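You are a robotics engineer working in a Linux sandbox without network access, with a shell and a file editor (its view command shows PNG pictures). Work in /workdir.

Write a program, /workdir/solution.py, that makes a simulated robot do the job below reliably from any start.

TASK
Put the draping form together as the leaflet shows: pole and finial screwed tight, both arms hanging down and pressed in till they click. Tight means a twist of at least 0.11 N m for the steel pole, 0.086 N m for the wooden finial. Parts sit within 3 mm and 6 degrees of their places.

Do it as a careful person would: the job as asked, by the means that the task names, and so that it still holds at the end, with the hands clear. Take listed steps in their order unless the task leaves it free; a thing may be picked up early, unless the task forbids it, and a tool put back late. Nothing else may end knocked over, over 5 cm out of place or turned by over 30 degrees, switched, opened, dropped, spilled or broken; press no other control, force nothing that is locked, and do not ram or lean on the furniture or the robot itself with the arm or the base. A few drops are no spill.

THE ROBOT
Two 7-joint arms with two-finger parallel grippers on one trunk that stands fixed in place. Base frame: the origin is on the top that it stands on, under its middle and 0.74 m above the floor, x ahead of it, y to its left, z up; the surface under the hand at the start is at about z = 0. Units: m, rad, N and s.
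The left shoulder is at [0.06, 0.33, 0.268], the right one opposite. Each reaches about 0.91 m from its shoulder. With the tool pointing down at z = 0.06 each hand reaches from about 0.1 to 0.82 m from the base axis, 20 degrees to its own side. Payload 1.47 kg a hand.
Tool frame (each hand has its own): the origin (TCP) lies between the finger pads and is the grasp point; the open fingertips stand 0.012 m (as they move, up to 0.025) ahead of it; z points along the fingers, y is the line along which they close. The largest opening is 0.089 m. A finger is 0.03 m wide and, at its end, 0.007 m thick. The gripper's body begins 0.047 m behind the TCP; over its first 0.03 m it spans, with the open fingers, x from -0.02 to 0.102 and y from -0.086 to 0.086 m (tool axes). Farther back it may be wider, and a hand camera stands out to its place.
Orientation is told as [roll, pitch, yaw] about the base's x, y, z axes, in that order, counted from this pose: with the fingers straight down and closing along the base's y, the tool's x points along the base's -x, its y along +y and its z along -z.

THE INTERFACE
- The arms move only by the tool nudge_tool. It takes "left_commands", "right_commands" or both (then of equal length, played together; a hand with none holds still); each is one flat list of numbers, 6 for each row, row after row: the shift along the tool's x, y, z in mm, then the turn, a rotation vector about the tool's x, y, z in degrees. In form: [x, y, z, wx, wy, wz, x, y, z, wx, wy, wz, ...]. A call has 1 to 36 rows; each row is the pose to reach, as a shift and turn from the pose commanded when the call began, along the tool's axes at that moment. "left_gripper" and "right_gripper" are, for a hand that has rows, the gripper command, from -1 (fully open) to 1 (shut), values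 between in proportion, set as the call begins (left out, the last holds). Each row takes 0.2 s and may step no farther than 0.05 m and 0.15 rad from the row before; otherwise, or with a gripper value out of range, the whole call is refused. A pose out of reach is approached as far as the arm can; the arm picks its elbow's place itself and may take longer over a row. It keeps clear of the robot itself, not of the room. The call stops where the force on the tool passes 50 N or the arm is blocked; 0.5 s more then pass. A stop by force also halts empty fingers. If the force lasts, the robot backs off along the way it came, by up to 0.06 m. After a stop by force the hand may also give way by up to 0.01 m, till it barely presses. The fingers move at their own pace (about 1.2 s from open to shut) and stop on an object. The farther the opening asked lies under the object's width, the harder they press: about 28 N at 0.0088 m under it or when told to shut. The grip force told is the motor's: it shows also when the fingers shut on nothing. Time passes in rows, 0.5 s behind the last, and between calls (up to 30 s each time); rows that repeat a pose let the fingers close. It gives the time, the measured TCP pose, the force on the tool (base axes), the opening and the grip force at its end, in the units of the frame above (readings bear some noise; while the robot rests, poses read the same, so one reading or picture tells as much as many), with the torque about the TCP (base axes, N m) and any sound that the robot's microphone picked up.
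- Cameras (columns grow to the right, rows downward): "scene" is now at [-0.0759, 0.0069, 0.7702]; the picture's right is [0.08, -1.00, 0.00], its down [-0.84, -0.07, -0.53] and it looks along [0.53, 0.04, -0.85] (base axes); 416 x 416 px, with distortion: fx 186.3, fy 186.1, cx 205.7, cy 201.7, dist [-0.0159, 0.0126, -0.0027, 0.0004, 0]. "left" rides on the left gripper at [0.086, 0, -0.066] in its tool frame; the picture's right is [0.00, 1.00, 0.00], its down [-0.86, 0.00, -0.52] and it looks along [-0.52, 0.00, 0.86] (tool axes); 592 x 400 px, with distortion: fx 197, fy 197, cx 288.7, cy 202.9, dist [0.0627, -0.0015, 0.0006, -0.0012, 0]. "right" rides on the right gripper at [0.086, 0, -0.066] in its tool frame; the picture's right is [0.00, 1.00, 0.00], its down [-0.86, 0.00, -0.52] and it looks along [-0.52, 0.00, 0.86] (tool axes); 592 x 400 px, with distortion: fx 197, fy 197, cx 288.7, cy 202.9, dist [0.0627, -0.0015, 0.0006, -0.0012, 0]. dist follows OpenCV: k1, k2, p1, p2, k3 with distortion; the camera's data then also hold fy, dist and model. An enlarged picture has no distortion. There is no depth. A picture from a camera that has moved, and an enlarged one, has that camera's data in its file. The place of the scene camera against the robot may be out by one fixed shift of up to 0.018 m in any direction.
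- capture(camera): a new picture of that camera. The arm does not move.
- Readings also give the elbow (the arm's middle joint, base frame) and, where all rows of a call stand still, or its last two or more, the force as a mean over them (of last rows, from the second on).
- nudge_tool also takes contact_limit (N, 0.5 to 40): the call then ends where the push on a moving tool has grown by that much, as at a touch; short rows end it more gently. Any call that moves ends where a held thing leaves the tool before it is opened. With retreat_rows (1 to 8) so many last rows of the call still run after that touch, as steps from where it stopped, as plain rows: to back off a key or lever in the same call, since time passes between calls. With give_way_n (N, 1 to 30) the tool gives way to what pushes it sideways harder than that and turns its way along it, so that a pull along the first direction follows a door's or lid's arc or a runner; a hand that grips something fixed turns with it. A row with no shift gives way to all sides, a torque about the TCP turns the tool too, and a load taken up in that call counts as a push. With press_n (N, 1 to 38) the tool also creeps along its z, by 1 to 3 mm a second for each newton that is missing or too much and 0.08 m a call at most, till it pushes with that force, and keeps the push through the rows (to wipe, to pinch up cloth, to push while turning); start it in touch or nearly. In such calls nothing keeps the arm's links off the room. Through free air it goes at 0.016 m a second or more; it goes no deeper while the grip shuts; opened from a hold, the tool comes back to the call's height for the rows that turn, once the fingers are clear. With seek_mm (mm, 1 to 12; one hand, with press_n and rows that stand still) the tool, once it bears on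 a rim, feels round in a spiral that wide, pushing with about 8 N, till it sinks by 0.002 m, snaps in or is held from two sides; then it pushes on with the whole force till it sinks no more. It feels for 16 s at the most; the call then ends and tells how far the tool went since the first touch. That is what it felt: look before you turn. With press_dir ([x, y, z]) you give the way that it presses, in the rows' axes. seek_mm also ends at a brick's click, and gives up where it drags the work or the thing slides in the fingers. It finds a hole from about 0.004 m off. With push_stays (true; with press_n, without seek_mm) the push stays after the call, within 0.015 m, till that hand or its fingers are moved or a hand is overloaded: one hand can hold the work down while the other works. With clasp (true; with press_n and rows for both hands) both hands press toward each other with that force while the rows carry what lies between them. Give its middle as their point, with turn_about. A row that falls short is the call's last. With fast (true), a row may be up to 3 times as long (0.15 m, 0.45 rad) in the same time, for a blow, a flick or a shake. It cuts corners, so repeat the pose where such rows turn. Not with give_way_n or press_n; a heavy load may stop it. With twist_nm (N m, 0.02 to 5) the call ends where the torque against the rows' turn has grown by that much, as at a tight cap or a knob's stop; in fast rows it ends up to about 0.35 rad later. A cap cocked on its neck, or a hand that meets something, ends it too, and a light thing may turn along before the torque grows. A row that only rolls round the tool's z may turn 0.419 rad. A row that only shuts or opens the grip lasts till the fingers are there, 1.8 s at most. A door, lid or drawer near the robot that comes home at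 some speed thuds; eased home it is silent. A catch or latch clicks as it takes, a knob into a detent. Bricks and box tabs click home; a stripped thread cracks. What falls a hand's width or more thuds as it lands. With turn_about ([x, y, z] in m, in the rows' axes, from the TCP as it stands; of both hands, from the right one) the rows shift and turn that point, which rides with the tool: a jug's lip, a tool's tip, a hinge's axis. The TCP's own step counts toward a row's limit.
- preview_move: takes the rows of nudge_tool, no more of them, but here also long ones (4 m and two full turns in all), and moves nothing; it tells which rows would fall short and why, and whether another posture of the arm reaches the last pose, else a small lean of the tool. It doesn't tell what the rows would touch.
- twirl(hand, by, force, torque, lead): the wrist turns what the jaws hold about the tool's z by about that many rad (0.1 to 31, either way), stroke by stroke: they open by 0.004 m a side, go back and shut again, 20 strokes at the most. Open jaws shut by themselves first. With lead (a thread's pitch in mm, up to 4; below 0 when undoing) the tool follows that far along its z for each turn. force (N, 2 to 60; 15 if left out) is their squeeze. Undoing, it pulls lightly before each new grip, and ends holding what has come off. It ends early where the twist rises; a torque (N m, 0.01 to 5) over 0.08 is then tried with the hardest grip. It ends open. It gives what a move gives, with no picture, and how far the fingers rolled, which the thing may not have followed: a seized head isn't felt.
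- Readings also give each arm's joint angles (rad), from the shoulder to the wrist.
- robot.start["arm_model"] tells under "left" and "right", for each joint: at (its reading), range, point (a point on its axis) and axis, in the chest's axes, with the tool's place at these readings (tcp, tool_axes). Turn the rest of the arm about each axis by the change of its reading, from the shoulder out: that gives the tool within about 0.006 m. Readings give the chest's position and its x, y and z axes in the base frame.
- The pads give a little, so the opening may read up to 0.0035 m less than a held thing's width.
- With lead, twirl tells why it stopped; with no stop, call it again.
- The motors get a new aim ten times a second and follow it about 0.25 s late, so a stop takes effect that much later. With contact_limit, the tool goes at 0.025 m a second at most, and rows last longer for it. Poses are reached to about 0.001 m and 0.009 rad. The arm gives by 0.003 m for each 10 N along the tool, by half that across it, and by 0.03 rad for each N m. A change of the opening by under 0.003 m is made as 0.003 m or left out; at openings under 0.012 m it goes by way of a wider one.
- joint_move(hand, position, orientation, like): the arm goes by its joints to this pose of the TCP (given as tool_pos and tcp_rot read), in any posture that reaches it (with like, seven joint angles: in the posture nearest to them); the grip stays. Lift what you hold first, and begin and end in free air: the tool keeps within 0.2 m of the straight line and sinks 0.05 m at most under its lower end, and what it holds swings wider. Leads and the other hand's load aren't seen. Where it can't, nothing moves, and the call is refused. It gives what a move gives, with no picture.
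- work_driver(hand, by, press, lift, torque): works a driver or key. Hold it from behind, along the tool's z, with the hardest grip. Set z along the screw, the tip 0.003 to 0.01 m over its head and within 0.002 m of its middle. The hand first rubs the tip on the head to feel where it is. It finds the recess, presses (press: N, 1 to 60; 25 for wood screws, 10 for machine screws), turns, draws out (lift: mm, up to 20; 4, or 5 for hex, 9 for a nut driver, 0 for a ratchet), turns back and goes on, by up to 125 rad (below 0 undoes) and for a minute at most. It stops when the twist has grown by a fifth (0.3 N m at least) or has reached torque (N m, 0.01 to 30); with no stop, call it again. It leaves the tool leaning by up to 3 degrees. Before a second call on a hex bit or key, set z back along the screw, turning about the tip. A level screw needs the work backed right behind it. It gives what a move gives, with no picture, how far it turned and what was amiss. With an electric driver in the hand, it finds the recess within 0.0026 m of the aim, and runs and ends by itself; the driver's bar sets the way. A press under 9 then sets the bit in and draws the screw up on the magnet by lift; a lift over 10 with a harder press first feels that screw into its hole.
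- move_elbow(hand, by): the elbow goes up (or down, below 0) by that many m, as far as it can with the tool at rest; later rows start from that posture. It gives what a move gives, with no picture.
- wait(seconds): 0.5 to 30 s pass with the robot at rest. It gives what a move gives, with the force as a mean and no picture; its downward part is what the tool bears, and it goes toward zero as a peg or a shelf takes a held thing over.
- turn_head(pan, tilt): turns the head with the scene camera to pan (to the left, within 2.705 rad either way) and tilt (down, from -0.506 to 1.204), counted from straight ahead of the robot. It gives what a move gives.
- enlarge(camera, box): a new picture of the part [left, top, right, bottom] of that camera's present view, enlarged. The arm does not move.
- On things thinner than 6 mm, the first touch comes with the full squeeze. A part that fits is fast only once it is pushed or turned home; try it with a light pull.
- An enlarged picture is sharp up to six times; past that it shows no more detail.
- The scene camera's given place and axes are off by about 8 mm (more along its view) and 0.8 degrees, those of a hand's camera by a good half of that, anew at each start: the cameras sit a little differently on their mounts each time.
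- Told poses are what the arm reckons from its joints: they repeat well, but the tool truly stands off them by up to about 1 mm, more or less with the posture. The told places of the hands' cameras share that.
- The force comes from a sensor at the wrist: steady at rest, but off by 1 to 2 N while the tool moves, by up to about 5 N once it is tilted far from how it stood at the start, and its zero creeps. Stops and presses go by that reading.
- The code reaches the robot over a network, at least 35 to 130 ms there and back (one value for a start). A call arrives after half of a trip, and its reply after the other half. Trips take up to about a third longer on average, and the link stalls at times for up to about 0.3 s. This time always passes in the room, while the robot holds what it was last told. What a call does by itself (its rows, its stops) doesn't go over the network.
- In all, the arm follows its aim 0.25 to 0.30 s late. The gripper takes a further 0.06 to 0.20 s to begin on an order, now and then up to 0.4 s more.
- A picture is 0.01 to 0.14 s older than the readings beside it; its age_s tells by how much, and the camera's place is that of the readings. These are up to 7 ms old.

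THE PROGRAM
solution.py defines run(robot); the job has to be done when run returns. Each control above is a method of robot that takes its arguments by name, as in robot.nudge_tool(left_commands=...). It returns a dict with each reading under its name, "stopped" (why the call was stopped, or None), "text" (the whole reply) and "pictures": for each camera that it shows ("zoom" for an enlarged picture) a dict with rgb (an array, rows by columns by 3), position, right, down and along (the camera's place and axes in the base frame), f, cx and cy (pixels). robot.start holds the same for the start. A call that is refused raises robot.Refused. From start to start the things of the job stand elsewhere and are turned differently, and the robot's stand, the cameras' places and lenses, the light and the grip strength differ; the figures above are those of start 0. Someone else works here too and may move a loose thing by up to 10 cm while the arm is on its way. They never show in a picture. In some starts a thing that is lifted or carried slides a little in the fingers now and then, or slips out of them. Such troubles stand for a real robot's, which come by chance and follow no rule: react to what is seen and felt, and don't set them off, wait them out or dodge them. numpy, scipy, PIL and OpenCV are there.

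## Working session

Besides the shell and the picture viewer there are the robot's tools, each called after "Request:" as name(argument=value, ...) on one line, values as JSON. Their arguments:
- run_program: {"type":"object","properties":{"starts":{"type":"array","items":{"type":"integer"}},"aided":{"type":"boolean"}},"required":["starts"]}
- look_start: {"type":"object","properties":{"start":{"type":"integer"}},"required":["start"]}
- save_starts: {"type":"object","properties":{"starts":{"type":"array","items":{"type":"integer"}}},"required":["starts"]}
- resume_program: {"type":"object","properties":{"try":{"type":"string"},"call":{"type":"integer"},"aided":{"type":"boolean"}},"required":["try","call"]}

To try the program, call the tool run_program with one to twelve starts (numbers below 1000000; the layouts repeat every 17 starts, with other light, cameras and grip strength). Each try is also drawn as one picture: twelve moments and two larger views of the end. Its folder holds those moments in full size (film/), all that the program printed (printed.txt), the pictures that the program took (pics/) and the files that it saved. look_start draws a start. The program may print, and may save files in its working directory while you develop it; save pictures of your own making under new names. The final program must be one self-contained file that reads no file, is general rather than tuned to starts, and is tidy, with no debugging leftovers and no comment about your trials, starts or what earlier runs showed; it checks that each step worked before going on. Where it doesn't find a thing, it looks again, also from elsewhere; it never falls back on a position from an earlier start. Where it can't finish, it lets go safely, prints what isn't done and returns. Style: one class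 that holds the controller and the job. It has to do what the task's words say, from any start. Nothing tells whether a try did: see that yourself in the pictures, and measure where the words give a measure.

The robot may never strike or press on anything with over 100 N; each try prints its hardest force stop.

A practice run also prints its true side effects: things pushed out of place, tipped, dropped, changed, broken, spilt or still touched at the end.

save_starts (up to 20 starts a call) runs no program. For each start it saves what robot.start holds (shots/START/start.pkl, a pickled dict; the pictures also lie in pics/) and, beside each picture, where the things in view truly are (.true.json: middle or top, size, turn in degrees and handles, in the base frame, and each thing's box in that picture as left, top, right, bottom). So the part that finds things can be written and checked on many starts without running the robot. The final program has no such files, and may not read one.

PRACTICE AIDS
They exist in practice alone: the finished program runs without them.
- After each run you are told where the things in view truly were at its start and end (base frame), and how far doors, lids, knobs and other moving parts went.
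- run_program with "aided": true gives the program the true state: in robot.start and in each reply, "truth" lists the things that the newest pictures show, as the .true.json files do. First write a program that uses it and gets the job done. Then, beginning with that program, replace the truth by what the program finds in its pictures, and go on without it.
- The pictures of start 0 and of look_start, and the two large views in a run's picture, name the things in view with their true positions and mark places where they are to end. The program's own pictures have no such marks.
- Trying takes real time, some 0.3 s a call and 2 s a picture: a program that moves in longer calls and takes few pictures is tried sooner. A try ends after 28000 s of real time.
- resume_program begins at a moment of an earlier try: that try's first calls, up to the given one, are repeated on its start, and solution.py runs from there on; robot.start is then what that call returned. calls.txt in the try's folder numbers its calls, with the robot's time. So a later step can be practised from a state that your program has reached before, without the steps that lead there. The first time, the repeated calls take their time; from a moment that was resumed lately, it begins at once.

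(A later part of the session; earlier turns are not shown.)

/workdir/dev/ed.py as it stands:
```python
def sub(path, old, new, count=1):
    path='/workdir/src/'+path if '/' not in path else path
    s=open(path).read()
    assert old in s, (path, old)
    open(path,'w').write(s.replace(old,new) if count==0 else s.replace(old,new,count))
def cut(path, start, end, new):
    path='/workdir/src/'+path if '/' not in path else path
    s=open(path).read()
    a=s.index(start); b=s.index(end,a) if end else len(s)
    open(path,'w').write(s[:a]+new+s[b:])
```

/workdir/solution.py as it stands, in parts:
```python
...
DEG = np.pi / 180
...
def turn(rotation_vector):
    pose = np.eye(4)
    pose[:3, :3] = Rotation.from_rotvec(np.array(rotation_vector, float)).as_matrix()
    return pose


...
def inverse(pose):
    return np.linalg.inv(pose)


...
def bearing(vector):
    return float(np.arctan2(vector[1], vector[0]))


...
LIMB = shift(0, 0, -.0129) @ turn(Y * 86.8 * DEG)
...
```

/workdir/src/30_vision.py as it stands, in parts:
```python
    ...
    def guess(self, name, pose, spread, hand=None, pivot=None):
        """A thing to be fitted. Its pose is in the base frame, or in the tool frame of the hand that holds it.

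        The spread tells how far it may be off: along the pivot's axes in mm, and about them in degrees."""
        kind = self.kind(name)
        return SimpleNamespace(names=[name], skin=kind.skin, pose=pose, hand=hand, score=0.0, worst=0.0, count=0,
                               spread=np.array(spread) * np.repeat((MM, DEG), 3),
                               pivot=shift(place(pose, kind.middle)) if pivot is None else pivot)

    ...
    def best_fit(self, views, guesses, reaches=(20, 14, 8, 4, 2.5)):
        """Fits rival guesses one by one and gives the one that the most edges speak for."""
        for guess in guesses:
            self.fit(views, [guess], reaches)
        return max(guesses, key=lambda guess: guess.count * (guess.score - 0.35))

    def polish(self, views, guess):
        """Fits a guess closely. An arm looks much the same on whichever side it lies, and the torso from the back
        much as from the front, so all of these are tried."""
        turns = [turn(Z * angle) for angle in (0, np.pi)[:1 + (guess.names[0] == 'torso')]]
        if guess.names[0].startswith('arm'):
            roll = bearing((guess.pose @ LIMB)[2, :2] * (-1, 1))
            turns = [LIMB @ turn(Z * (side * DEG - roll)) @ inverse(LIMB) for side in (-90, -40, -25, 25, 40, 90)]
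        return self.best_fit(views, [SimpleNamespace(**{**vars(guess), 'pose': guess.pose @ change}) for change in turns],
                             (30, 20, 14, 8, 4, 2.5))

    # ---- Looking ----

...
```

```bash
cd /workdir; cat src/40_handling.py
```

```text
    # ---- Taking and setting down ----

    def holder(self, name):
        return next((hand for hand in HANDS if self.held[hand] and self.held[hand][0] == name), None)

    def park(self, hand, avoid=None):
        """Takes a hand up to its own side, clear of any balls to avoid; a load is kept as level as it is."""
        spots = np.array([(.2, .56, .5), (.27, .5, .5), (.33, .42, .52), (.3, .33, .56), (.05, .64, .5), (-.12, .6, .5)])
        spots[:, 1] *= np.sign(self.arms[hand].points[0, 1])
        situation = self.situation(hand)
        if avoid is not None:
            situation.other = np.vstack([situation.other[0], avoid[0]]), np.r_[situation.other[1], avoid[1] + 0.01]
        if (np.linalg.norm(self.tool(hand)[:3, 3] - spots, axis=1).min() > 0.01
                or self.room(situation, self.joints(hand)[None])[0] < -0.005):
            attitude = shift(-self.tool(hand)[:3, 3]) @ self.tool(hand) if self.held[hand] else FINGERS_DOWN
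            tracks = [[shift(spot) @ turn(Z * angle) @ attitude] for spot in spots for angle in AROUND[::3]]
            if self.go_to_best(hand, tracks, [situation], np.repeat(np.arange(len(spots)), 8)) is None and avoid is not None:
                self.park(hand)

    def descents(self, hand, tools, top, touching, **changes):
        """Tracks that come straight down to these tool poses from a height, and their situations."""
        heights = np.linspace(top, 0, int(top / 0.05) + 2)
        close = self.situation(hand, touching=(*touching, 'table'), **changes)
        return (np.array([[shift(0, 0, height) @ tool for height in heights] for tool in tools]),
                [self.situation(hand, **changes)] + [close] * (len(heights) - 1))

    def pick_plan(self, hand, name, grip, **changes):
        return self.descents(hand, self.things[name] @ grip.tools, 0.075, [name], opening=grip.width + PLAY, load=None, **changes)

    def pick_options(self, name, grips, **changes):
        """The hands and grips that can take a thing, each with its cost, the cheapest first."""
        options = [(grip.penalty + self.rate(hand, *self.pick_plan(hand, name, grip, other=None, **changes))[1].min(), hand, grip)
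                   for hand in HANDS for grip in grips]
        return sorted((option for option in options if np.isfinite(option[0])), key=lambda option: option[0])

    def seat(self, name):
        """Where a part of the stack belongs."""
        base, height, _ = SEATS[name]
        return self.things[base] @ shift(0, 0, height)

    def seat_plan(self, hand, name, hold, turns=AROUND, **changes):
        """Tracks that lower a part, held at the pose hold in the tool frame, onto its seat."""
        tools = [self.seat(name) @ turn(Z * angle) @ inverse(hold) for angle in turns]
        top = SEATS[name][2] + (0.09 if name == 'cage' else 0.035)
        return self.descents(hand, tools, top, self.form, load=(name, hold), things={name: None}, **changes)

    def choose_grip(self, name, grips, onward):
        """The hand and the grip that can best take a thing and go on by the plan that onward makes for them, or None."""
        best, choice = np.inf, None
        for cost, hand, grip in self.pick_options(name, grips)[:12]:
            if cost < best - 0.5:
                cost += self.rate(hand, *onward(hand, inverse(grip.tools[0]), opening=grip.width + PLAY, other=None))[1].min()
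                self.note('  option', name, hand, cost)
                if cost < best:
                    best, choice = cost, (hand, grip)
        return choice

    def bed(self, name):
        """A loose thing's pose; for an arm, a level one at its middle that does not roll with it."""
        if not name.startswith('arm'):
            return self.things[name]
        limb = self.things[name] @ LIMB
        return shift(place(limb, -0.075 * Z)) @ turn(Z * bearing(limb[:3, 2]))

    def grasp(self, hand, name, grip):
        """Shuts the fingers on a thing, after a last look at it."""
        self.set_opening(hand, grip.width + PLAY)
        index = self.approach(hand, *self.pick_plan(hand, name, grip))
        if index is None:
            raise Setback(f'the {name} is out of reach')
        views, grasp = [], inverse(self.bed(name)) @ self.things[name] @ grip.tools[index]
        for height in (0.075, 0.035):
            self.glide(hand, shift(0, 0, height) @ self.bed(name) @ grasp, rest=1)
            views.append(self.zoom(hand, place(self.things[name], self.kind(name).points), 0.014))
            if not self.refit(name, views):
                raise Setback(f'the {name} is not where it was')
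        goal = self.bed(name) @ grasp
        self.glide(hand, shift(0, 0, 0.03) @ goal)
        self.glide(hand, goal, step=0.005, rest=1, contact_limit=5)
        if self.tool(hand)[2, 3] > goal[2, 3] + 0.002:
            self.shunned[hand].append(self.joints(hand))
            raise Setback(f'the fingers were held up on their way to the {name}')
        self.steer(hand, (0, 0, 0), goal[:3, 3], 0.8 * MM)
        self.set_opening(hand, 0)
        self.note('closed', name, self.opening(hand), self.now[hand + '_finger_force'], self.force(hand), (inverse(goal) @ self.tool(hand))[:3, 3] / MM)
        if abs(self.opening(hand) - grip.width) > 0.006:
            raise Setback(f'the fingers did not close on the {name} as they should')
        self.held[hand], self.things[name] = (name, inverse(self.tool(hand)) @ self.things[name]), None

    def take(self, hand, name, grip):
        self.grasp(hand, name, grip)
        self.slide(hand, 0.075 * Z, step=0.01, rest=1)
        self.look_at_load(hand)

    def refit(self, name, views):
        """Corrects a thing's pose by close pictures; tells whether they show it there."""
        spread = {'finial': (5, 5, 1, 3, 3, 8), 'pole': (5, 5, 1, 0, 0, 2)}.get(
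            name, (5, 5, .2, 0, 0, 4 * (self.kind(name).period > 0)))
        pose = self.things[name]
        guess = self.polish(views, self.loose_guess(name, pose) if name.startswith('arm') else self.guess(name, pose, spread))
        self.note('close look', name, guess.score, guess.worst, guess.count, (guess.pose - self.things[name])[:3, 3] / MM)
        if guess.worst > 0.42:
            self.things[name] = guess.pose
        return guess.worst > 0.42

    def load_pose(self, hand):
        return self.tool(hand) @ self.held[hand][1]

    def load_guess(self, hand, hold=None):
        """A guess for a load; it is free in the ways in which it can shift between the pads."""
        name, hold = self.held[hand][0], self.held[hand][1] if hold is None else hold
        if name.startswith('arm'):
            along = place(inverse(hold @ LIMB), (0, 0, .012))[2]
            return self.guess(name, hold, (1.5, 1, 1.5, 1.5, 1.5, 5), hand=hand, pivot=hold @ LIMB @ shift(0, 0, along))
        if name == 'finial':
            return self.guess(name, hold, (1.5, .5, 1.5, 5, 2, 0), hand=hand, pivot=frame(place(hold, .023 * Z), hold[:3, 2], Y))
        return self.guess(name, hold, (2, .7, 2, .5, 2, .5), hand=hand, pivot=shift(0, 0, .012))

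    def slips(self, hand, slides, swings):
        """Guesses for a load that has slid down by these ways and swung between the pads by these angles."""
        name, hold = self.held[hand]
        pivot, down = self.load_guess(hand).pivot, unit(-self.tool(hand)[2, :3] * (1, 0, 1))
        axis, swivels = Y @ pivot[:3, :3], (0, -12, 12) if name == 'finial' else [0]
        return [self.load_guess(hand, shift(down * slide) @ pivot @ turn(axis * swing * DEG) @ turn(X * swivel * DEG)
                                @ inverse(pivot) @ hold) for slide in slides for swing in swings for swivel in swivels]

    def look_at_load(self, hand):
        """Measures how the load sits in the fingers; it may have slid or swung between them."""
        name, hold = self.held[hand]
        kind = self.kind(name)
        load = self.best_fit([self.zoom(hand, place(self.load_pose(hand), kind.points), 0.014)], self.slips(hand, (0, .004), [0]))
        if load.score < (0.8 if name == 'finial' else 0.6):
            wide = self.zoom(hand, place(self.load_pose(hand), kind.points), 0.014 + 0.5 * kind.radius)
            rival = self.best_fit([wide], self.slips(hand, (0, .008), range(-48, 49, 8 if kind.radius > 0.04 else 16)))
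            self.fit([self.zoom(hand, place(self.tool(hand) @ rival.pose, kind.points), 0.014)], [rival])
            load = rival if rival.score > load.score + 0.08 else load
        self.note('load', name, load.score, load.count, (load.pose - hold)[:3, 3] / MM, rotation_vector(load.pose @ inverse(hold)) / DEG)
        if load.score < 0.3:
            raise Setback(f'the {name} cannot be seen in the fingers')
        self.held[hand] = name, load.pose

    def form_guess(self, spread):
        """All that is put together so far, as one thing to be fitted."""
        return self.joint_guess({name: self.things[name] for name in self.form}, spread)

    def move_form(self, foot):
        change = foot @ inverse(self.things['foot'])
        self.things.update({name: change @ self.things[name] for name in self.form})

    def form_points(self):
        return np.concatenate([place(self.things[name], self.kind(name).points) for name in self.form])

    def look_at_form(self, hand):
        form = self.form_guess((4, 4, .2, 0, 0, 0))
        self.fit([self.zoom(hand, self.form_points())], [form], (30, 20, 14, 8, 4, 2.5))
        self.note('form', form.score, form.count, (form.pose - self.things['foot'])[:3, 3] / MM)
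        if form.score < 0.4:
            raise Setback('the form is not where it was')
        self.move_form(form.pose)

    def line_up(self, hand, views):
        """Measures the load and what it goes on in the same pictures."""
        name, hold = self.held[hand]
        on_torso = 'torso' in self.form
        load = self.load_guess(hand)
        base = self.upper_guess((1, 1, .5, 1, 1, 3)) if on_torso else self.form_guess((1.5, 1.5, .3, 0, 0, 0))
        self.fit(views[:1], [base], (30, 20, 14, 8))
        self.fit(views, [load, base], (20, 14, 8, 4, 2.5))
        self.note('line up', name, load.score, load.count, (load.pose - hold)[:3, 3] / MM, base.score, base.count, (base.pose - self.things[base.names[0]])[:3, 3] / MM)
        if min(base.score, load.score) < 0.3:
            raise Setback(f'the {name} cannot be lined up with the form')
        self.held[hand] = name, load.pose
        (self.move_upper if on_torso else self.move_form)(base.pose)

    def gap(self, hand):
        """How high the load is over its seat."""
        return self.load_pose(hand)[2, 3] - self.seat(self.held[hand][0])[2, 3]

    def mouth(self, hand):
        """The point of the load that meets the pole or the stud first, in the load's own frame."""
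        return Z * (0.062 if self.held[hand][0] == 'cage' else 0)

    def upright(self, hand, spot):
        """The tool's pose that has the load standing upright at a spot."""
        return frame(spot, Z, self.load_pose(hand)[:3, 1]) @ inverse(self.held[hand][1])

    def hover(self, hand, height, aside=np.zeros(3)):
        """Brings the load upright over its seat, at this height."""
        name, hold = self.held[hand]
        target = place(self.seat(name), height * Z) + aside
        self.glide(hand, self.upright(hand, target), step=0.01, rest=1)
        self.steer(hand, place(hold, self.mouth(hand)), target + self.mouth(hand))

    def lower(self, hand, height, aside):
        """Lowers the load along its seat's axis to this height over the seat; tells whether it was held up."""
        name, mouth = self.held[hand][0], self.mouth(hand)
        way = place(self.seat(name), mouth + height * Z) + aside - place(self.load_pose(hand), mouth)
        way[:2] *= 0.7
        stopped = self.slide(hand, way, step=0.003, rest=2, contact_limit=7)['stopped']
        return bool(stopped) or self.gap(hand) > height + 0.0015

    def feel_down(self, hand, low, play):
        """Lowers the load to within the play of a height. It eases away from what presses on it sideways,
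        and where it is held up it tries a little to each side."""
        unloaded, aside, centre, misses = self.force(hand), np.zeros(3), np.zeros(3), 0
        phase, deepest = self.random.uniform(0, 2 * np.pi), self.gap(hand)
        for _ in range(30):
            height = max(self.gap(hand) - 0.02, low)
            held_up = self.lower(hand, height, aside)
            push = (self.force(hand) - unloaded) * (1, 1, 0)
            self.note('lowered', self.held[hand][0], held_up, self.gap(hand) / MM, self.force(hand) - unloaded, aside[:2] / MM, (self.load_pose(hand) - self.seat(self.held[hand][0]))[:2, 3] / MM)
            if self.gap(hand) < low + play and (held_up or height == low):
                return
            if self.gap(hand) < deepest - 0.004:
                deepest, centre, misses = self.gap(hand), aside, 0
            if np.linalg.norm(push) > 1.5:
                aside = aside + unit(push) * (0.3 + 0.15 * np.linalg.norm(push)) * MM
            elif held_up and misses < 6:
                aside, misses = centre + 2.2 * MM * heading(phase + AROUND[[0, 12, 4, 16, 8, 20]][misses]), misses + 1
                self.slide(hand, 2 * MM * Z)
                self.hover(hand, self.gap(hand), aside)
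            elif held_up:
                break
        raise Setback(f'the {self.held[hand][0]} did not go down on to its seat')

    def let_go(self, hand, rise):
        name = self.held[hand][0]
        self.things[name], self.held[hand] = self.load_pose(hand), None
        self.set_opening(hand, self.opening(hand) + PLAY + 0.002)
        self.slide(hand, rise * Z, rest=1)

    def resting(self, name, pose, spot):
        """The thing turned as in this pose, lying on the table with its middle over a spot."""
        kind = self.kind(name)
        return shift(*(spot[:2] - place(pose, kind.middle)[:2]), -place(pose, kind.points)[:, 2].min()) @ pose

    def fallen(self, name, pose):
        """Where to look first for a thing that was lost at this pose."""
        kind = self.kind(name)
        rest = max(kind.rests, key=lambda rest: rest[2, :3] @ pose[2, :3])
        return self.resting(name, turn(Z * (bearing(pose[:3, 0]) - bearing(rest[:3, 0]))) @ rest, place(pose, kind.middle))

    def free_spots(self, name, start, count=6):
        """Places on the table with much room round them, also once the form stands; the nearer to the start the better."""
        spots = np.array([(x, y, 0.02) for x in np.arange(.18, .62, .03) for y in np.arange(-.42, .43, .03)])
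        scenery = self.scenery({name: None, 'outline': self.things['foot']})
        tall = self.distances(spots + 0.12 * Z, scenery)[:, scenery.names != 'table'].min(axis=1)
        low = self.distances(spots, scenery)[:, scenery.names != 'table'].min(axis=1)
        bases = np.min([np.linalg.norm((spots - arm.points[0])[:, :2], axis=1) for arm in self.arms.values()], axis=0)
        ways = np.linalg.norm((spots - start)[:, :2], axis=1)
        merit = np.minimum(low, 0.12) + np.minimum(tall, 0.16) + np.minimum(bases, 0.3) - 0.1 * ways
        merit -= 0.5 * np.maximum(np.linalg.norm(spots - self.things['foot'][:3, 3], axis=1) - 0.27, 0)
        merit[(low < 0.045) | (ways < 0.06) | ~self.on_table(spots, 0.14)] = -np.inf
        chosen = []
        while len(chosen) < count and np.isfinite(merit.max()):
            chosen.append(spots[merit.argmax()])
            merit[np.linalg.norm(spots - chosen[-1], axis=1) < 0.09] = -np.inf
        return chosen

    @staticmethod
    def above_table(tool, width):
        """Whether the corners of the pads stay off the table."""
        corners = [(x, y * (width / 2 + 0.007), fingertip_reach(width)) for x in (-.015, .015) for y in (-1, 1)]
        return place(tool, corners)[:, 2].min() > 1.4 * MM

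    def landing_plan(self, hand, name, hold, rests, spots, **changes):
        """Tracks that set a load down on one of the spots, in one of the attitudes of rests."""
        if not self.kind(name).period:
            hold = frame(hold[:3, 3], hold[:3, 2], Y)
        rests = [rest for rest in rests if self.above_table(self.resting(name, rest, Z) @ inverse(hold), changes['opening'])]
        tools = [self.resting(name, turn(Z * angle) @ rest, spot) @ inverse(hold)
                 for rest in rests for spot in spots for angle in AROUND[::2]]
        tracks, situations = self.descents(hand, tools, 0.06, [], load=(name, hold), things={name: None}, **changes)
        return tracks.reshape(-1, len(situations), 4, 4), situations

    def put_down(self, hand, rests):
        """Sets the load down on a free spot, in one of the attitudes of rests."""
        name, hold = self.held[hand]
        kind = self.kind(name)
        tracks, situations = self.landing_plan(hand, name, hold, rests, self.free_spots(name, self.load_pose(hand)[:3, 3]),
                                               opening=self.opening(hand) + PLAY)
        index = self.approach(hand, tracks, situations)
        if index is None:
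            raise Setback(f'no place was found for the {name}')
        self.glide(hand, shift(0, 0, 0.02) @ tracks[index][-1], rest=1)
        self.look_at_load(hand)
        if self.load_pose(hand)[2, 2] > 0.9:
            self.glide(hand, self.upright(hand, self.load_pose(hand)[:3, 3]), rest=1)
        self.slide(hand, -Z * (place(self.load_pose(hand), kind.points)[:, 2].min() + 0.5 * MM),
                   step=0.003, rest=1, contact_limit=4)
        self.note('set down', name, place(self.load_pose(hand), kind.points)[:, 2].min() / MM, self.force(hand), self.load_pose(hand)[:3, 2])
        self.let_go(hand, 0.06)
        if not self.refit(name, [self.zoom(hand, place(self.things[name], kind.points), 0.014)]):
            self.inspect(name)

    def relocate(self, name, grips, rests):
        """Moves a thing to a free spot, into one of the attitudes of rests; tells whether any of the grips allowed that."""
        spots = self.free_spots(name, self.things[name][:3, 3])
        lying = self.resting(name, self.things[name], Z)
        choice = self.choose_grip(name, [grip for grip in grips if self.above_table(lying @ grip.tools[0], grip.width)],
                                  lambda hand, hold, **changes: self.landing_plan(hand, name, hold, rests, spots, **changes))
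        if choice is not None:
            self.take(choice[0], name, choice[1])
            self.put_down(choice[0], rests)
        return choice is not None

    def side_grips(self, name, leans, change=0, depth=None):
        """Grips across a part that lies on its side, for a hand that then tips it up by the change, in degrees."""
        pose, (height, width, usual) = self.things[name], TIPPING[name]
        level = shift(place(pose, height * Z)) @ turn(Z * bearing(pose[:3, 2]))
        ends_low = abs(change - angle_between(pose[:3, 2], Z) / DEG) > 15
        return [grip(0, width, usual if depth is None else depth, side * (lean + 1e-3),
                     np.clip((abs(lean) - abs(lean - change) * ends_low) / 50, -1, 1) * 0.006, [np.pi * (side < 0)],
                     (abs(lean - change / 2) / 30 if name == 'finial' else abs(lean) / 30), at=inverse(pose) @ level)
                for lean in leans for side in (1, -1)]

    def draw_out(self, name):
        """Pinches a part above its middle, clear of what lies beside it, and draws it across the table into the open."""
        middle, scenery = place(self.things[name], self.kind(name).middle), self.scenery({name: None})
        ways = np.array([0.04 * heading(angle) for angle in AROUND])
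        rooms = self.distances(middle + ways[:, None] * np.array([.25, .5, 1])[:, None], scenery)
        way = ways[rooms[..., scenery.names != 'table'].min(axis=2).sum(axis=1).argmax()]
        choice = self.choose_grip(name, self.side_grips(name, [0], depth=-0.0035), lambda hand, hold, **changes: self.descents(
            hand, [shift(way) @ self.things[name] @ inverse(hold)], 0.06, [name], load=None, **changes))
        if choice is not None:
            self.grasp(choice[0], name, choice[1])
            self.slide(choice[0], way, step=0.005, rest=1, contact_limit=8)
            self.let_go(choice[0], 0.075)
            self.inspect(name)
        return choice is not None

    def stand_up(self, name):
        """Tips a part that lies on its side upright, in as many regrasps as that takes; tells whether it stands."""
        tilts = [angle_between(rest[:3, 2], Z) / DEG for rest in self.kind(name).rests]
        for _ in range(6):
            tilt = angle_between(self.things[name][:3, 2], Z) / DEG
            self.note('tilt', name, tilt)
            if tilt < 15 or name not in TIPPING:
                break
            goal, now = max(other for other in tilts if other < tilt - 15), min(tilts, key=lambda other: abs(other - tilt))
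            if not (self.relocate(name, self.side_grips(name, range(0, 61, 10), tilt - goal), tipped(goal, -goal)[:1 + (goal > 0)])
                    or self.relocate(name, self.side_grips(name, range(-45, 46, 15)), tipped(now, -now))
                    or self.draw_out(name)):
                break
        return self.things[name][2, 2] > 0.96
```

```bash
cd /workdir; cat > /tmp/e.py <<'EOF'
exec(open('/workdir/dev/ed.py').read())
sub('30_vision.py', "hand=hand, score=0.0, worst=0.0, count=0,\n                               spread", "hand=hand, score=0.0, worst=0.0, count=0,\n                               credit=1.0, spread")
sub('30_vision.py', "key=lambda guess: guess.count * (guess.score - 0.35))", "key=lambda guess: guess.credit * guess.count * (guess.score - 0.35))")
cut('30_vision.py', "        turns = [turn(Z * angle) for angle in (0, np.pi)[:1", "    # ---- Looking ----", '''        turns = [(turn(Z * angle), 1) for angle in (0, np.pi)[:1 + (guess.names[0] == 'torso')]]
        if guess.names[0].startswith('arm'):
            roll = bearing((guess.pose @ LIMB)[2, :2] * (-1, 1))
            turns = [(LIMB @ turn(Z * (side * DEG - roll)) @ inverse(LIMB), 1 if abs(side) < 90 else 0.87)
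                     for side in (-90, -40, -25, 25, 40, 90)]
        rivals = [SimpleNamespace(**{**vars(guess), 'pose': guess.pose @ change, 'credit': credit}) for change, credit in turns]
        return self.best_fit(views, rivals, (30, 20, 14, 8, 4, 2.5))

''')
EOF
python3 /tmp/e.py; python3 dev/build.py dev/devbase.py dev/e8.py; python3 -c "import ast;ast.parse(open('solution.py').read())"; cp -r src /tmp/src_029; cat dev/sum.py
```

```text
import sys,glob,re,os
# usage: sum.py RUNPREFIX  -> one short story per try
for d in sorted(glob.glob('/workdir/runs/'+sys.argv[1]+'*')):
    for f in sorted(glob.glob(d+'/**/log.txt',recursive=True)):
        L=open(f).read().splitlines(); out=[]
        for l in L:
            m=re.match(r'\[(\d+) #(\d+) c(\d+)\] (.*)',l)
            if not m: out.append(l[-150:]); continue
            t,n,c,w=m.groups()
            if w.startswith('MARK step'): out.append('s%s@%s'%(w[9:],n))
            elif w.startswith(('SETBACK','REFUSED','STRAYED','Traceback')): out.append('\n   #%s %s'%(n,w[:110] if w.startswith('SETB') else w[:60]))
            elif w.startswith(('pressed','trued','collar','finial twists')): out.append('\n   #%s %s\n  '%(n,w[:170]))
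        print(os.path.dirname(f)[14:],'t=%s cpu=%s calls=%s:'%(t,c,n),' '.join(out))
```

Request:
run_program(starts=[72,74,75,76,79])

```text
start 72: the program ran to its end; ended at 848 s after 650 calls; force stops 0; side effects: none; picture: runs/029_start72/film.png
truly, at the start (base frame, m): cast iron foot middle [0.308, 0.157, 0.022], turned 129.0 degrees; ring pincushion middle [0.403, 0.336, 0.012], turned -118.0 degrees; skirt cage middle [0.438, 0.492, 0.039], turned -89.0 degrees; linen torso middle [0.399, -0.057, 0.131], turned 104.0 degrees; neck plate middle [0.17, 0.094, 0.005], turned 179.0 degrees; steel pole middle [0.269, 0.4, 0.119], turned -128.0 degrees; wooden finial middle [0.203, 0.41, 0.013], turned 92.0 degrees; padded arm middle [0.149, -0.192, 0.016], turned 90.0 degrees; padded arm middle [0.238, -0.133, 0.016], turned 30.0 degrees; peg block middle [0.251, 0.376, 0.015], turned -128.0 degrees; draping form leaflet middle [0.678, 0.25, 0.133], turned -114.0 degrees
truly, at the end (base frame, m): cast iron foot middle [0.306, 0.161, 0.022], turned 126.0 degrees; ring pincushion middle [0.306, 0.16, 0.058], turned -133.0 degrees; skirt cage middle [0.306, 0.161, 0.131], turned -118.0 degrees; linen torso middle [0.308, 0.161, 0.302], turned 107.0 degrees; neck plate middle [0.302, 0.168, 0.433], turned 132.0 degrees; steel pole middle [0.306, 0.161, 0.133], turned 172.0 degrees; wooden finial middle [0.445, 0.39, 0.021], turned -11.0 degrees; padded arm middle [0.149, -0.192, 0.016], turned 90.0 degrees; padded arm middle [0.238, -0.133, 0.016], turned 30.0 degrees
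tightening the pole: the pole did not get tight
the neck plate: the plate slipped out of the fingers
the neck plate: the plate slipped out of the fingers
the neck plate: the plate is not where it was
the neck plate: the plate was not found
the neck plate: the plate was not found
the neck plate: the plate was not found
the neck plate: the plate was not found
the neck plate: the plate was not found
the neck plate: the plate was not found
Not done: the neck plate, the finial, the first arm, the second arm

start 74: the program ran to its end; ended at 1605 s after 1046 calls; force stops 0; side effects: none; picture: runs/029_start74/film.png
truly, at the start (base frame, m): cast iron foot middle [0.176, 0.084, 0.022], turned -94.0 degrees; ring pincushion middle [0.377, 0.151, 0.012], turned -116.0 degrees; skirt cage middle [0.409, 0.381, 0.039], turned -135.0 degrees; linen torso middle [0.367, -0.108, 0.131], turned -105.0 degrees; neck plate middle [0.144, -0.045, 0.005], turned 148.0 degrees; steel pole middle [0.246, 0.294, 0.119], turned -137.0 degrees; padded arm middle [0.112, -0.236, 0.016], turned 81.0 degrees; padded arm middle [0.185, -0.156, 0.016], turned 94.0 degrees; draping form leaflet middle [0.628, 0.2, 0.133], turned -114.0 degrees; peg block middle [0.224, 0.273, 0.015], turned -137.0 degrees
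truly, at the end (base frame, m): cast iron foot middle [0.121, 0.128, 0.022], turned -94.0 degrees; ring pincushion middle [0.122, 0.127, 0.058], turned 124.0 degrees; skirt cage middle [0.122, 0.128, 0.131], turned 172.0 degrees; linen torso middle [0.12, 0.13, 0.302], turned -143.0 degrees; neck plate middle [0.119, 0.132, 0.42], turned 9.0 degrees; steel pole middle [0.121, 0.128, 0.133], turned -127.0 degrees; wooden finial middle [0.119, 0.132, 0.445], turned -138.0 degrees; padded arm middle [0.112, -0.236, 0.016], turned 81.0 degrees; padded arm middle [0.059, 0.085, 0.281], turned -53.0 degrees
finding the parts: the left camera could not be checked against the foot
making room: no place was found for the finial
making room: no place was found for the finial
the first arm: the arm 1 is out of reach
the second arm: no way was found to mount arm 2
the second arm: the fingers were held up on their way to the arm 2
the second arm: no way was found to mount arm 2
the second arm: no way was found to mount arm 2
the second arm: no way was found to mount arm 2
the second arm: no way was found to mount arm 2
the second arm: no way was found to mount arm 2
the second arm: the fingers were held up on their way to the arm 2
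the second arm: no way was found to mount arm 2
Not done: the second arm

start 75: the program ran to its end; ended at 1571 s after 910 calls; force stops 0; side effects: none; picture: runs/029_start75/film.png
truly, at the start (base frame, m): cast iron foot middle [0.35, 0.102, 0.022], turned -86.0 degrees; ring pincushion middle [0.271, 0.462, 0.012], turned 163.0 degrees; skirt cage middle [0.501, 0.416, 0.039], turned -114.0 degrees; linen torso middle [0.451, -0.097, 0.131], turned 17.0 degrees; neck plate middle [0.191, 0.187, 0.005], turned 3.0 degrees; steel pole middle [0.351, 0.326, 0.119], turned -129.0 degrees; wooden finial middle [0.191, 0.108, 0.015], turned 58.0 degrees; padded arm middle [0.191, -0.167, 0.016], turned 88.0 degrees; padded arm middle [0.196, -0.099, 0.016], turned 87.0 degrees; peg block middle [0.332, 0.303, 0.015], turned -129.0 degrees; draping form leaflet middle [0.65, 0.35, 0.133], turned -100.0 degrees
truly, at the end (base frame, m): cast iron foot middle [0.349, 0.103, 0.022], turned -87.0 degrees; ring pincushion middle [0.349, 0.102, 0.058], turned -152.0 degrees; skirt cage middle [0.349, 0.102, 0.131], turned 52.0 degrees; linen torso middle [0.35, 0.104, 0.302], turned 104.0 degrees; neck plate middle [0.35, 0.105, 0.42], turned -179.0 degrees; steel pole middle [0.349, 0.103, 0.133], turned -162.0 degrees; wooden finial middle [0.35, 0.105, 0.445], turned 170.0 degrees; padded arm middle [0.368, 0.031, 0.281], turned 14.0 degrees; padded arm middle [0.333, 0.177, 0.28], turned -166.0 degrees
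making room: no place was found for the finial
the finial: the finial could not be stood up
the finial: the finial is not where it was
the finial: the finial was out of reach
the second arm: arm 2 cannot be handed over
The draping form is put together.

start 76: the program ran to its end; ended at 1404 s after 835 calls; force stops 0; side effects: none; picture: runs/029_start76/film.png
truly, at the start (base frame, m): cast iron foot middle [0.219, 0.166, 0.022], turned -160.0 degrees; ring pincushion middle [0.236, 0.4, 0.012], turned -179.0 degrees; skirt cage middle [0.499, 0.443, 0.039], turned -111.0 degrees; linen torso middle [0.398, 0.036, 0.131], turned -101.0 degrees; neck plate middle [0.423, 0.169, 0.005], turned 52.0 degrees; steel pole middle [0.365, 0.403, 0.119], turned -109.0 degrees; wooden finial middle [0.149, 0.031, 0.015], turned 56.0 degrees; padded arm middle [0.089, -0.163, 0.016], turned 61.0 degrees; padded arm middle [0.287, -0.17, 0.016], turned 53.0 degrees; peg block middle [0.355, 0.375, 0.015], turned -109.0 degrees; draping form leaflet middle [0.669, 0.275, 0.133], turned -109.0 degrees
truly, at the end (base frame, m): cast iron foot middle [0.219, 0.167, 0.022], turned -161.0 degrees; ring pincushion middle [0.219, 0.166, 0.058], turned 145.0 degrees; skirt cage middle [0.219, 0.166, 0.132], turned 87.0 degrees; linen torso middle [0.216, 0.167, 0.302], turned -35.0 degrees; neck plate middle [0.214, 0.169, 0.42], turned 101.0 degrees; steel pole middle [0.219, 0.167, 0.133], turned -138.0 degrees; wooden finial middle [0.214, 0.17, 0.445], turned 17.0 degrees; padded arm middle [0.281, 0.128, 0.282], turned 55.0 degrees; padded arm middle [0.155, 0.21, 0.279], turned -125.0 degrees
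the second arm: the arm 2 is not where it was
The draping form is put together.

start 79: the program ran to its end; ended at 1400 s after 772 calls; force stops 0; side effects: none; picture: runs/029_start79/film.png
truly, at the start (base frame, m): cast iron foot middle [0.348, -0.016, 0.022], turned -51.0 degrees; ring pincushion middle [0.373, 0.14, 0.012], turned -54.0 degrees; skirt cage middle [0.272, 0.295, 0.039], turned -69.0 degrees; linen torso middle [0.541, -0.092, 0.131], turned 55.0 degrees; neck plate middle [0.222, -0.107, 0.005], turned 2.0 degrees; steel pole middle [0.195, 0.184, 0.119], turned -54.0 degrees; wooden finial middle [0.188, 0.01, 0.015], turned -95.0 degrees; padded arm middle [0.452, -0.359, 0.016], turned 75.0 degrees; padded arm middle [0.405, -0.223, 0.016], turned 135.0 degrees; draping form leaflet middle [0.475, 0.356, 0.133], turned -65.0 degrees; peg block middle [0.213, 0.16, 0.015], turned -54.0 degrees
truly, at the end (base frame, m): cast iron foot middle [0.349, -0.015, 0.022], turned -52.0 degrees; ring pincushion middle [0.348, -0.016, 0.058], turned -100.0 degrees; skirt cage middle [0.348, -0.015, 0.131], turned -145.0 degrees; linen torso middle [0.351, -0.017, 0.302], turned 75.0 degrees; neck plate middle [0.353, -0.017, 0.42], turned -126.0 degrees; wooden finial middle [0.353, -0.018, 0.445], turned -38.0 degrees; padded arm middle [0.37, 0.057, 0.281], turned 165.0 degrees; padded arm middle [0.33, -0.089, 0.28], turned -15.0 degrees
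the neck plate: the plate is not where it was
The draping form is put together.
```

```bash
cd /workdir; python3 dev/sum.py 029 | cut -c1-200
```

```text
029_start72 t=845 cpu=152 calls=647: s0@84 s1@99 s2@144 
   #172 collar 45 [0 0 0.1058 0.0731 0.1161 0.1151 0.1579 0.079 0.096 0.081 0.1141 0.0834 0.0144 -0.0822 -0.0317 -0.1111 -0.1571] [0.80 0.50 1.10]
   
   #174 SETBACK tightening the pole the pole did not get tight 
   #192 collar 45 [0 0 0.2028 0.2917] [-2.20 0.10 1.00]
   s3@194 s4@250 s5@294 s6@352 s7@404 
   #430 SETBACK the neck plate the plate slipped out of the fingers 
   #463 SETBACK the neck plate the plate slipped out of the fingers 
   #468 SETBACK the neck plate the plate is not where it was 
   #497 SETBACK the neck plate the plate was not found 
   #527 SETBACK the neck plate the plate was not found 
   #557 SETBACK the neck plate the plate was not found 
   #587 SETBACK the neck plate the plate was not found 
   #617 SETBACK the neck plate the plate was not found 
   #647 SETBACK the neck plate the plate was not found
029_start74 t=1597 cpu=295 calls=964: 
   #54 SETBACK finding the parts the left camera could not be checked against the foot s0@131 
   #162 REFUSED it found no way there; nothing moved [1.12 -0.93 -1. 
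   #162 REFUSED it found no way there; nothing moved [1.12 -0.93 -1. 
   #162 REFUSED it found no way there; nothing moved [1.12 -0.93 -1. 
   #162 REFUSED it found no way there; nothing moved [1.12 -0.93 -1. 
   #163 REFUSED it found no way there; nothing moved [1.31 -0.78 -1. 
   #163 REFUSED it found no way there; nothing moved [1.31 -0.78 -1. 
   #163 REFUSED it found no way there; nothing moved [1.31 -0.78 -1. 
   #163 REFUSED it found no way there; nothing moved [1.31 -0.78 -1. 
   #163 REFUSED it found no way there; nothing moved [1.31 -0.78 -1. 
   #163 REFUSED it found no way there; nothing moved [1.31 -0.78 -1. 
   #163 REFUSED it found no way there; nothing moved [1.31 -0.78 -1. 
   #163 REFUSED it found no way there; nothing moved [1.31 -0.78 -1. 
   #163 REFUSED it found no way there; nothing moved [1.31 -0.78 -1. 
   #163 REFUSED it found no way there; nothing moved [1.31 -0.78 -1. 
   #163 REFUSED it found no way there; nothing moved [1.31 -0.78 -1. 
   #163 REFUSED it found no way there; nothing moved [1.31 -0.78 -1. 
   #163 REFUSED it found no way there; nothing moved [1.31 -0.78 -1. 
   #163 REFUSED it found no way there; nothing moved [1.31 -0.78 -1. 
   #163 REFUSED it found no way there; nothing moved [1.31 -0.78 -1. 
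   #163 REFUSED it found no way there; nothing moved [1.31 -0.78 -1. 
   #163 SETBACK making room no place was found for the finial 
   #163 REFUSED it found no way there; nothing moved [1.31 -0.78 -1. 
   #163 REFUSED it found no way there; nothing moved [1.31 -0.78 -1. 
   #163 REFUSED it found no way there; nothing moved [1.31 -0.78 -1. 
   #163 REFUSED it found no way there; nothing moved [1.31 -0.78 -1. 
   #163 REFUSED it found no way there; nothing moved [1.31 -0.78 -1. 
   #163 REFUSED it found no way there; nothing moved [1.31 -0.78 -1. 
   #163 REFUSED it found no way there; nothing moved [1.31 -0.78 -1. 
   #163 REFUSED it found no way there; nothing moved [1.31 -0.78 -1. 
   #163 REFUSED it found no way there; nothing moved [1.31 -0.78 -1. 
   #163 REFUSED it found no way there; nothing moved [1.31 -0.78 -1. 
   #163 REFUSED it found no way there; nothing moved [1.31 -0.78 -1. 
   #163 REFUSED it found no way there; nothing moved [1.31 -0.78 -1. 
   #163 REFUSED it found no way there; nothing moved [1.31 -0.78 -1. 
   #163 REFUSED it found no way there; nothing moved [1.31 -0.78 -1. 
   #163 REFUSED it found no way there; nothing moved [1.31 -0.78 -1. 
   #163 REFUSED it found no way there; nothing moved [1.31 -0.78 -1. 
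   #163 REFUSED it found no way there; nothing moved [1.31 -0.78 -1. 
   #163 REFUSED it found no way there; nothing moved [1.31 -0.78 -1. 
   #163 REFUSED it found no way there; nothing moved [1.31 -0.78 -1. 
   #163 REFUSED it found no way there; nothing moved [1.31 -0.78 -1. 
   #170 REFUSED it found no way there; nothing moved [1.31 -0.78 -1. 
   #170 REFUSED it found no way there; nothing moved [1.31 -0.78 -1. 
   #170 REFUSED it found no way there; nothing moved [1.31 -0.78 -1. 
   #170 REFUSED it found no way there; nothing moved [1.31 -0.78 -1. 
   #170 REFUSED it found no way there; nothing moved [1.31 -0.78 -1. 
   #170 REFUSED it found no way there; nothing moved [1.31 -0.78 -1. 
   #170 REFUSED it found no way there; nothing moved [1.31 -0.78 -1. 
   #170 REFUSED it found no way there; nothing moved [1.31 -0.78 -1. 
   #170 REFUSED it found no way there; nothing moved [1.31 -0.78 -1. 
   #170 REFUSED it found no way there; nothing moved [1.31 -0.78 -1. 
   #170 REFUSED it found no way there; nothing moved [1.31 -0.78 -1. 
   #170 REFUSED it found no way there; nothing moved [1.31 -0.78 -1. 
   #170 REFUSED it found no way there; nothing moved [1.31 -0.78 -1. 
   #170 REFUSED it found no way there; nothing moved [1.31 -0.78 -1. 
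   #170 REFUSED it found no way there; nothing moved [1.31 -0.78 -1. 
   #170 REFUSED it found no way there; nothing moved [1.31 -0.78 -1. 
   #170 REFUSED it found no way there; nothing moved [1.31 -0.78 -1. 
   #170 REFUSED it found no way there; nothing moved [1.31 -0.78 -1. 
   #170 REFUSED it found no way there; nothing moved [1.31 -0.78 -1. 
   #170 REFUSED it found no way there; nothing moved [1.31 -0.78 -1. 
   #170 SETBACK making room no place was found for the finial 
   #170 REFUSED it found no way there; nothing moved [1.31 -0.78 -1. 
   #170 REFUSED it found no way there; nothing moved [1.31 -0.78 -1. 
   #170 REFUSED it found no way there; nothing moved [1.31 -0.78 -1. 
   #170 REFUSED it found no way there; nothing moved [1.31 -0.78 -1. 
   #170 REFUSED it found no way there; nothing moved [1.31 -0.78 -1. 
   #170 REFUSED it found no way there; nothing moved [1.31 -0.78 -1. 
   #170 REFUSED it found no way there; nothing moved [1.31 -0.78 -1. 
   #170 REFUSED it found no way there; nothing moved [1.31 -0.78 -1. 
   #170 REFUSED it found no way there; nothing moved [1.31 -0.78 -1. 
   #170 REFUSED it found no way there; nothing moved [1.31 -0.78 -1. 
   #170 REFUSED it found no way there; nothing moved [1.31 -0.78 -1. 
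   #170 REFUSED it found no way there; nothing moved [1.31 -0.78 -1. 
   #170 REFUSED it found no way there; nothing moved [1.31 -0.78 -1. 
   #170 REFUSED it found no way there; nothing moved [1.31 -0.78 -1. 
   #170 REFUSED it found no way there; nothing moved [1.31 -0.78 -1. 
   #170 REFUSED it found no way there; nothing moved [1.31 -0.78 -1. 
   #170 REFUSED it found no way there; nothing moved [1.31 -0.78 -1. 
   #170 REFUSED it found no way there; nothing moved [1.31 -0.78 -1. 
   #170 REFUSED it found no way there; nothing moved [1.31 -0.78 -1. s1@228 s2@282 
   #304 collar 31 [0 0 -0.0871 0.0971 0.1394 0.1846 0.1715] [3.50 0.10 0.80]
   s3@306 s4@365 s5@413 s6@430 s7@480 s8@530 
   #588 trued up 0.232 [-2.06 0.22 33.44]
   
   #597 finial twists [0 0 0 0.13 0.16 0.2]
   s9@601 
   #633 SETBACK the first arm the arm 1 is out of reach 
   #743 pressed True 0.725
   s10@749 
   #768 SETBACK the second arm no way was found to mount arm 2 
   #816 SETBACK the second arm the fingers were held up on their way to the arm 2 
   #839 SETBACK the second arm no way was found to mount arm 2 
   #857 SETBACK the second arm no way was found to mount arm 2 
   #876 SETBACK the second arm no way was found to mount arm 2 
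   #895 SETBACK the second arm no way was found to mount arm 2 
   #915 SETBACK the second arm no way was found to mount arm 2 
   #943 SETBACK the second arm the fingers were held up on their way to the arm 2 
   #964 SETBACK the second arm no way was found to mount arm 2
029_start75 t=1568 cpu=311 calls=876: s0@86 
   #140 SETBACK making room no place was found for the finial 
   #141 REFUSED it found no way there; nothing moved [0.80 0.08 -1.0 
   #142 REFUSED it found no way there; nothing moved [0.80 -0.19 -1. 
   #142 REFUSED it found no way there; nothing moved [0.80 -0.19 -1. 
   #142 REFUSED it found no way there; nothing moved [0.80 -0.19 -1. 
   #142 REFUSED it found no way there; nothing moved [0.80 -0.19 -1. 
   #142 REFUSED it found no way there; nothing moved [0.80 -0.19 -1. 
   #142 REFUSED it found no way there; nothing moved [0.80 -0.19 -1. 
   #142 REFUSED it found no way there; nothing moved [0.80 -0.19 -1. 
   #142 REFUSED it found no way there; nothing moved [0.80 -0.19 -1. 
   #142 REFUSED it found no way there; nothing moved [0.80 -0.19 -1. 
   #142 REFUSED it found no way there; nothing moved [0.80 -0.19 -1. 
   #142 REFUSED it found no way there; nothing moved [0.80 -0.19 -1. 
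   #142 REFUSED it found no way there; nothing moved [0.80 -0.19 -1. 
   #142 REFUSED it found no way there; nothing moved [0.80 -0.19 -1. 
   #142 REFUSED it found no way there; nothing moved [0.80 -0.19 -1. 
   #142 REFUSED it found no way there; nothing moved [0.80 -0.19 -1. 
   #142 REFUSED it found no way there; nothing moved [0.80 -0.19 -1. 
   #142 REFUSED it found no way there; nothing moved [0.80 -0.19 -1. 
   #142 REFUSED it found no way there; nothing moved [0.80 -0.19 -1. 
   #142 REFUSED it found no way there; nothing moved [0.80 -0.19 -1. s1@187 s2@234 
   #259 collar 36 [0 0 0.0421 -0.0145 0.063 0.1175 0.1163 0.1729 0.1358 0.152 0.1677] [-4.00 2.90 1.70]
   s3@261 s4@317 s5@367 s6@372 s7@419 s8@472 
   #487 SETBACK the finial the finial could not be stood up 
   #493 SETBACK the finial the finial is not where it was 
   #537 SETBACK the finial the finial was out of reach 
   #559 STRAYED None [-0.46 1.05 1.87 1.51 -0.74 0.76 -0.93] [-0.54  
   #602 finial twists [0 0 0.15 0.27]
   s9@606 
   #722 pressed True 0.9513
   s10@728 
   #776 REFUSED it found no way there; nothing moved [-0.30 0.21 -0. 
   #776 REFUSED it found no way there; nothing moved [-0.30 0.21 -0. 
   #776 REFUSED it found no way there; nothing moved [-0.30 0.21 -0. 
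   #776 REFUSED it found no way there; nothing moved [-0.30 0.21 -0. 
   #783 REFUSED it found no way there; nothing moved [-0.10 -0.33 -0 
   #785 REFUSED it found no way there; nothing moved [0.31 -0.13 -0. 
   #785 REFUSED it found no way there; nothing moved [0.31 -0.13 -0. 
   #785 REFUSED it found no way there; nothing moved [0.31 -0.13 -0. 
   #791 REFUSED it found no way there; nothing moved [0.10 -0.04 0.1 
   #792 REFUSED it found no way there; nothing moved [0.17 0.02 0.23 
   #792 REFUSED it found no way there; nothing moved [0.17 0.02 0.23 
   #792 REFUSED it found no way there; nothing moved [0.17 0.02 0.23 
   #792 SETBACK the second arm arm 2 cannot be handed over 
   #802 STRAYED None [-0.81 -0.15 0.03 2.47 1.28 2.35 -0.98] [-1.56  
   #867 pressed True 0.2085
   s11@873
029_start76 t=1400 cpu=195 calls=829: s0@100 s1@107 s2@152 
   #172 collar 5 [0 0 0.1455 0.1561 0.2055] [3.70 0.20 -0.20]
   s3@174 s4@224 s5@268 s6@274 s7@319 s8@362 
   #506 trued up 2.421 [-1.10 -0.10 33.87]
   
   #515 finial twists [0 0 0 0.04 0.17 0.18]
   s9@519 
   #556 REFUSED it found no way there; nothing moved [-0.19 -0.11 0. 
   #557 REFUSED it found no way there; nothing moved [-0.13 -0.04 0. 
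   #557 REFUSED it found no way there; nothing moved [-0.13 -0.04 0. 
   #557 REFUSED it found no way there; nothing moved [-0.13 -0.04 0. 
   #635 pressed True 0.02691
   s10@641 
   #665 SETBACK the second arm the arm 2 is not where it was 
   #820 pressed True 0.4459
   s11@826
029_start79 t=1393 cpu=176 calls=769: s0@79 s1@136 s2@186 
   #207 collar 39 [0 0 0.0959 0.1513 0.1344 0.1621 0.1399 0.2569 0.1734] [-3.20 -2.90 0.80]
   s3@209 s4@265 s5@313 s6@319 s7@370 
   #396 SETBACK the neck plate the plate is not where it was s8@454 
   #516 finial twists [0 0 0.05 0.25 0.23]
   s9@520 
   #632 pressed True -0.283
   s10@638 
   #669 STRAYED None [-0.06 -0.04 -0.01 2.48 -0.00 0.70 0.21] [0.28  
   #671 STRAYED None [-0.06 -0.04 -0.01 2.48 -0.00 0.70 0.21] [0.27  
   #672 STRAYED None [-0.06 -0.04 -0.01 2.48 -0.00 0.70 0.21] [0.27  
   #673 STRAYED None [-0.06 -0.04 -0.01 2.48 -0.00 0.70 0.21] [0.27  
   #761 pressed True 0.1738
   s11@767
```

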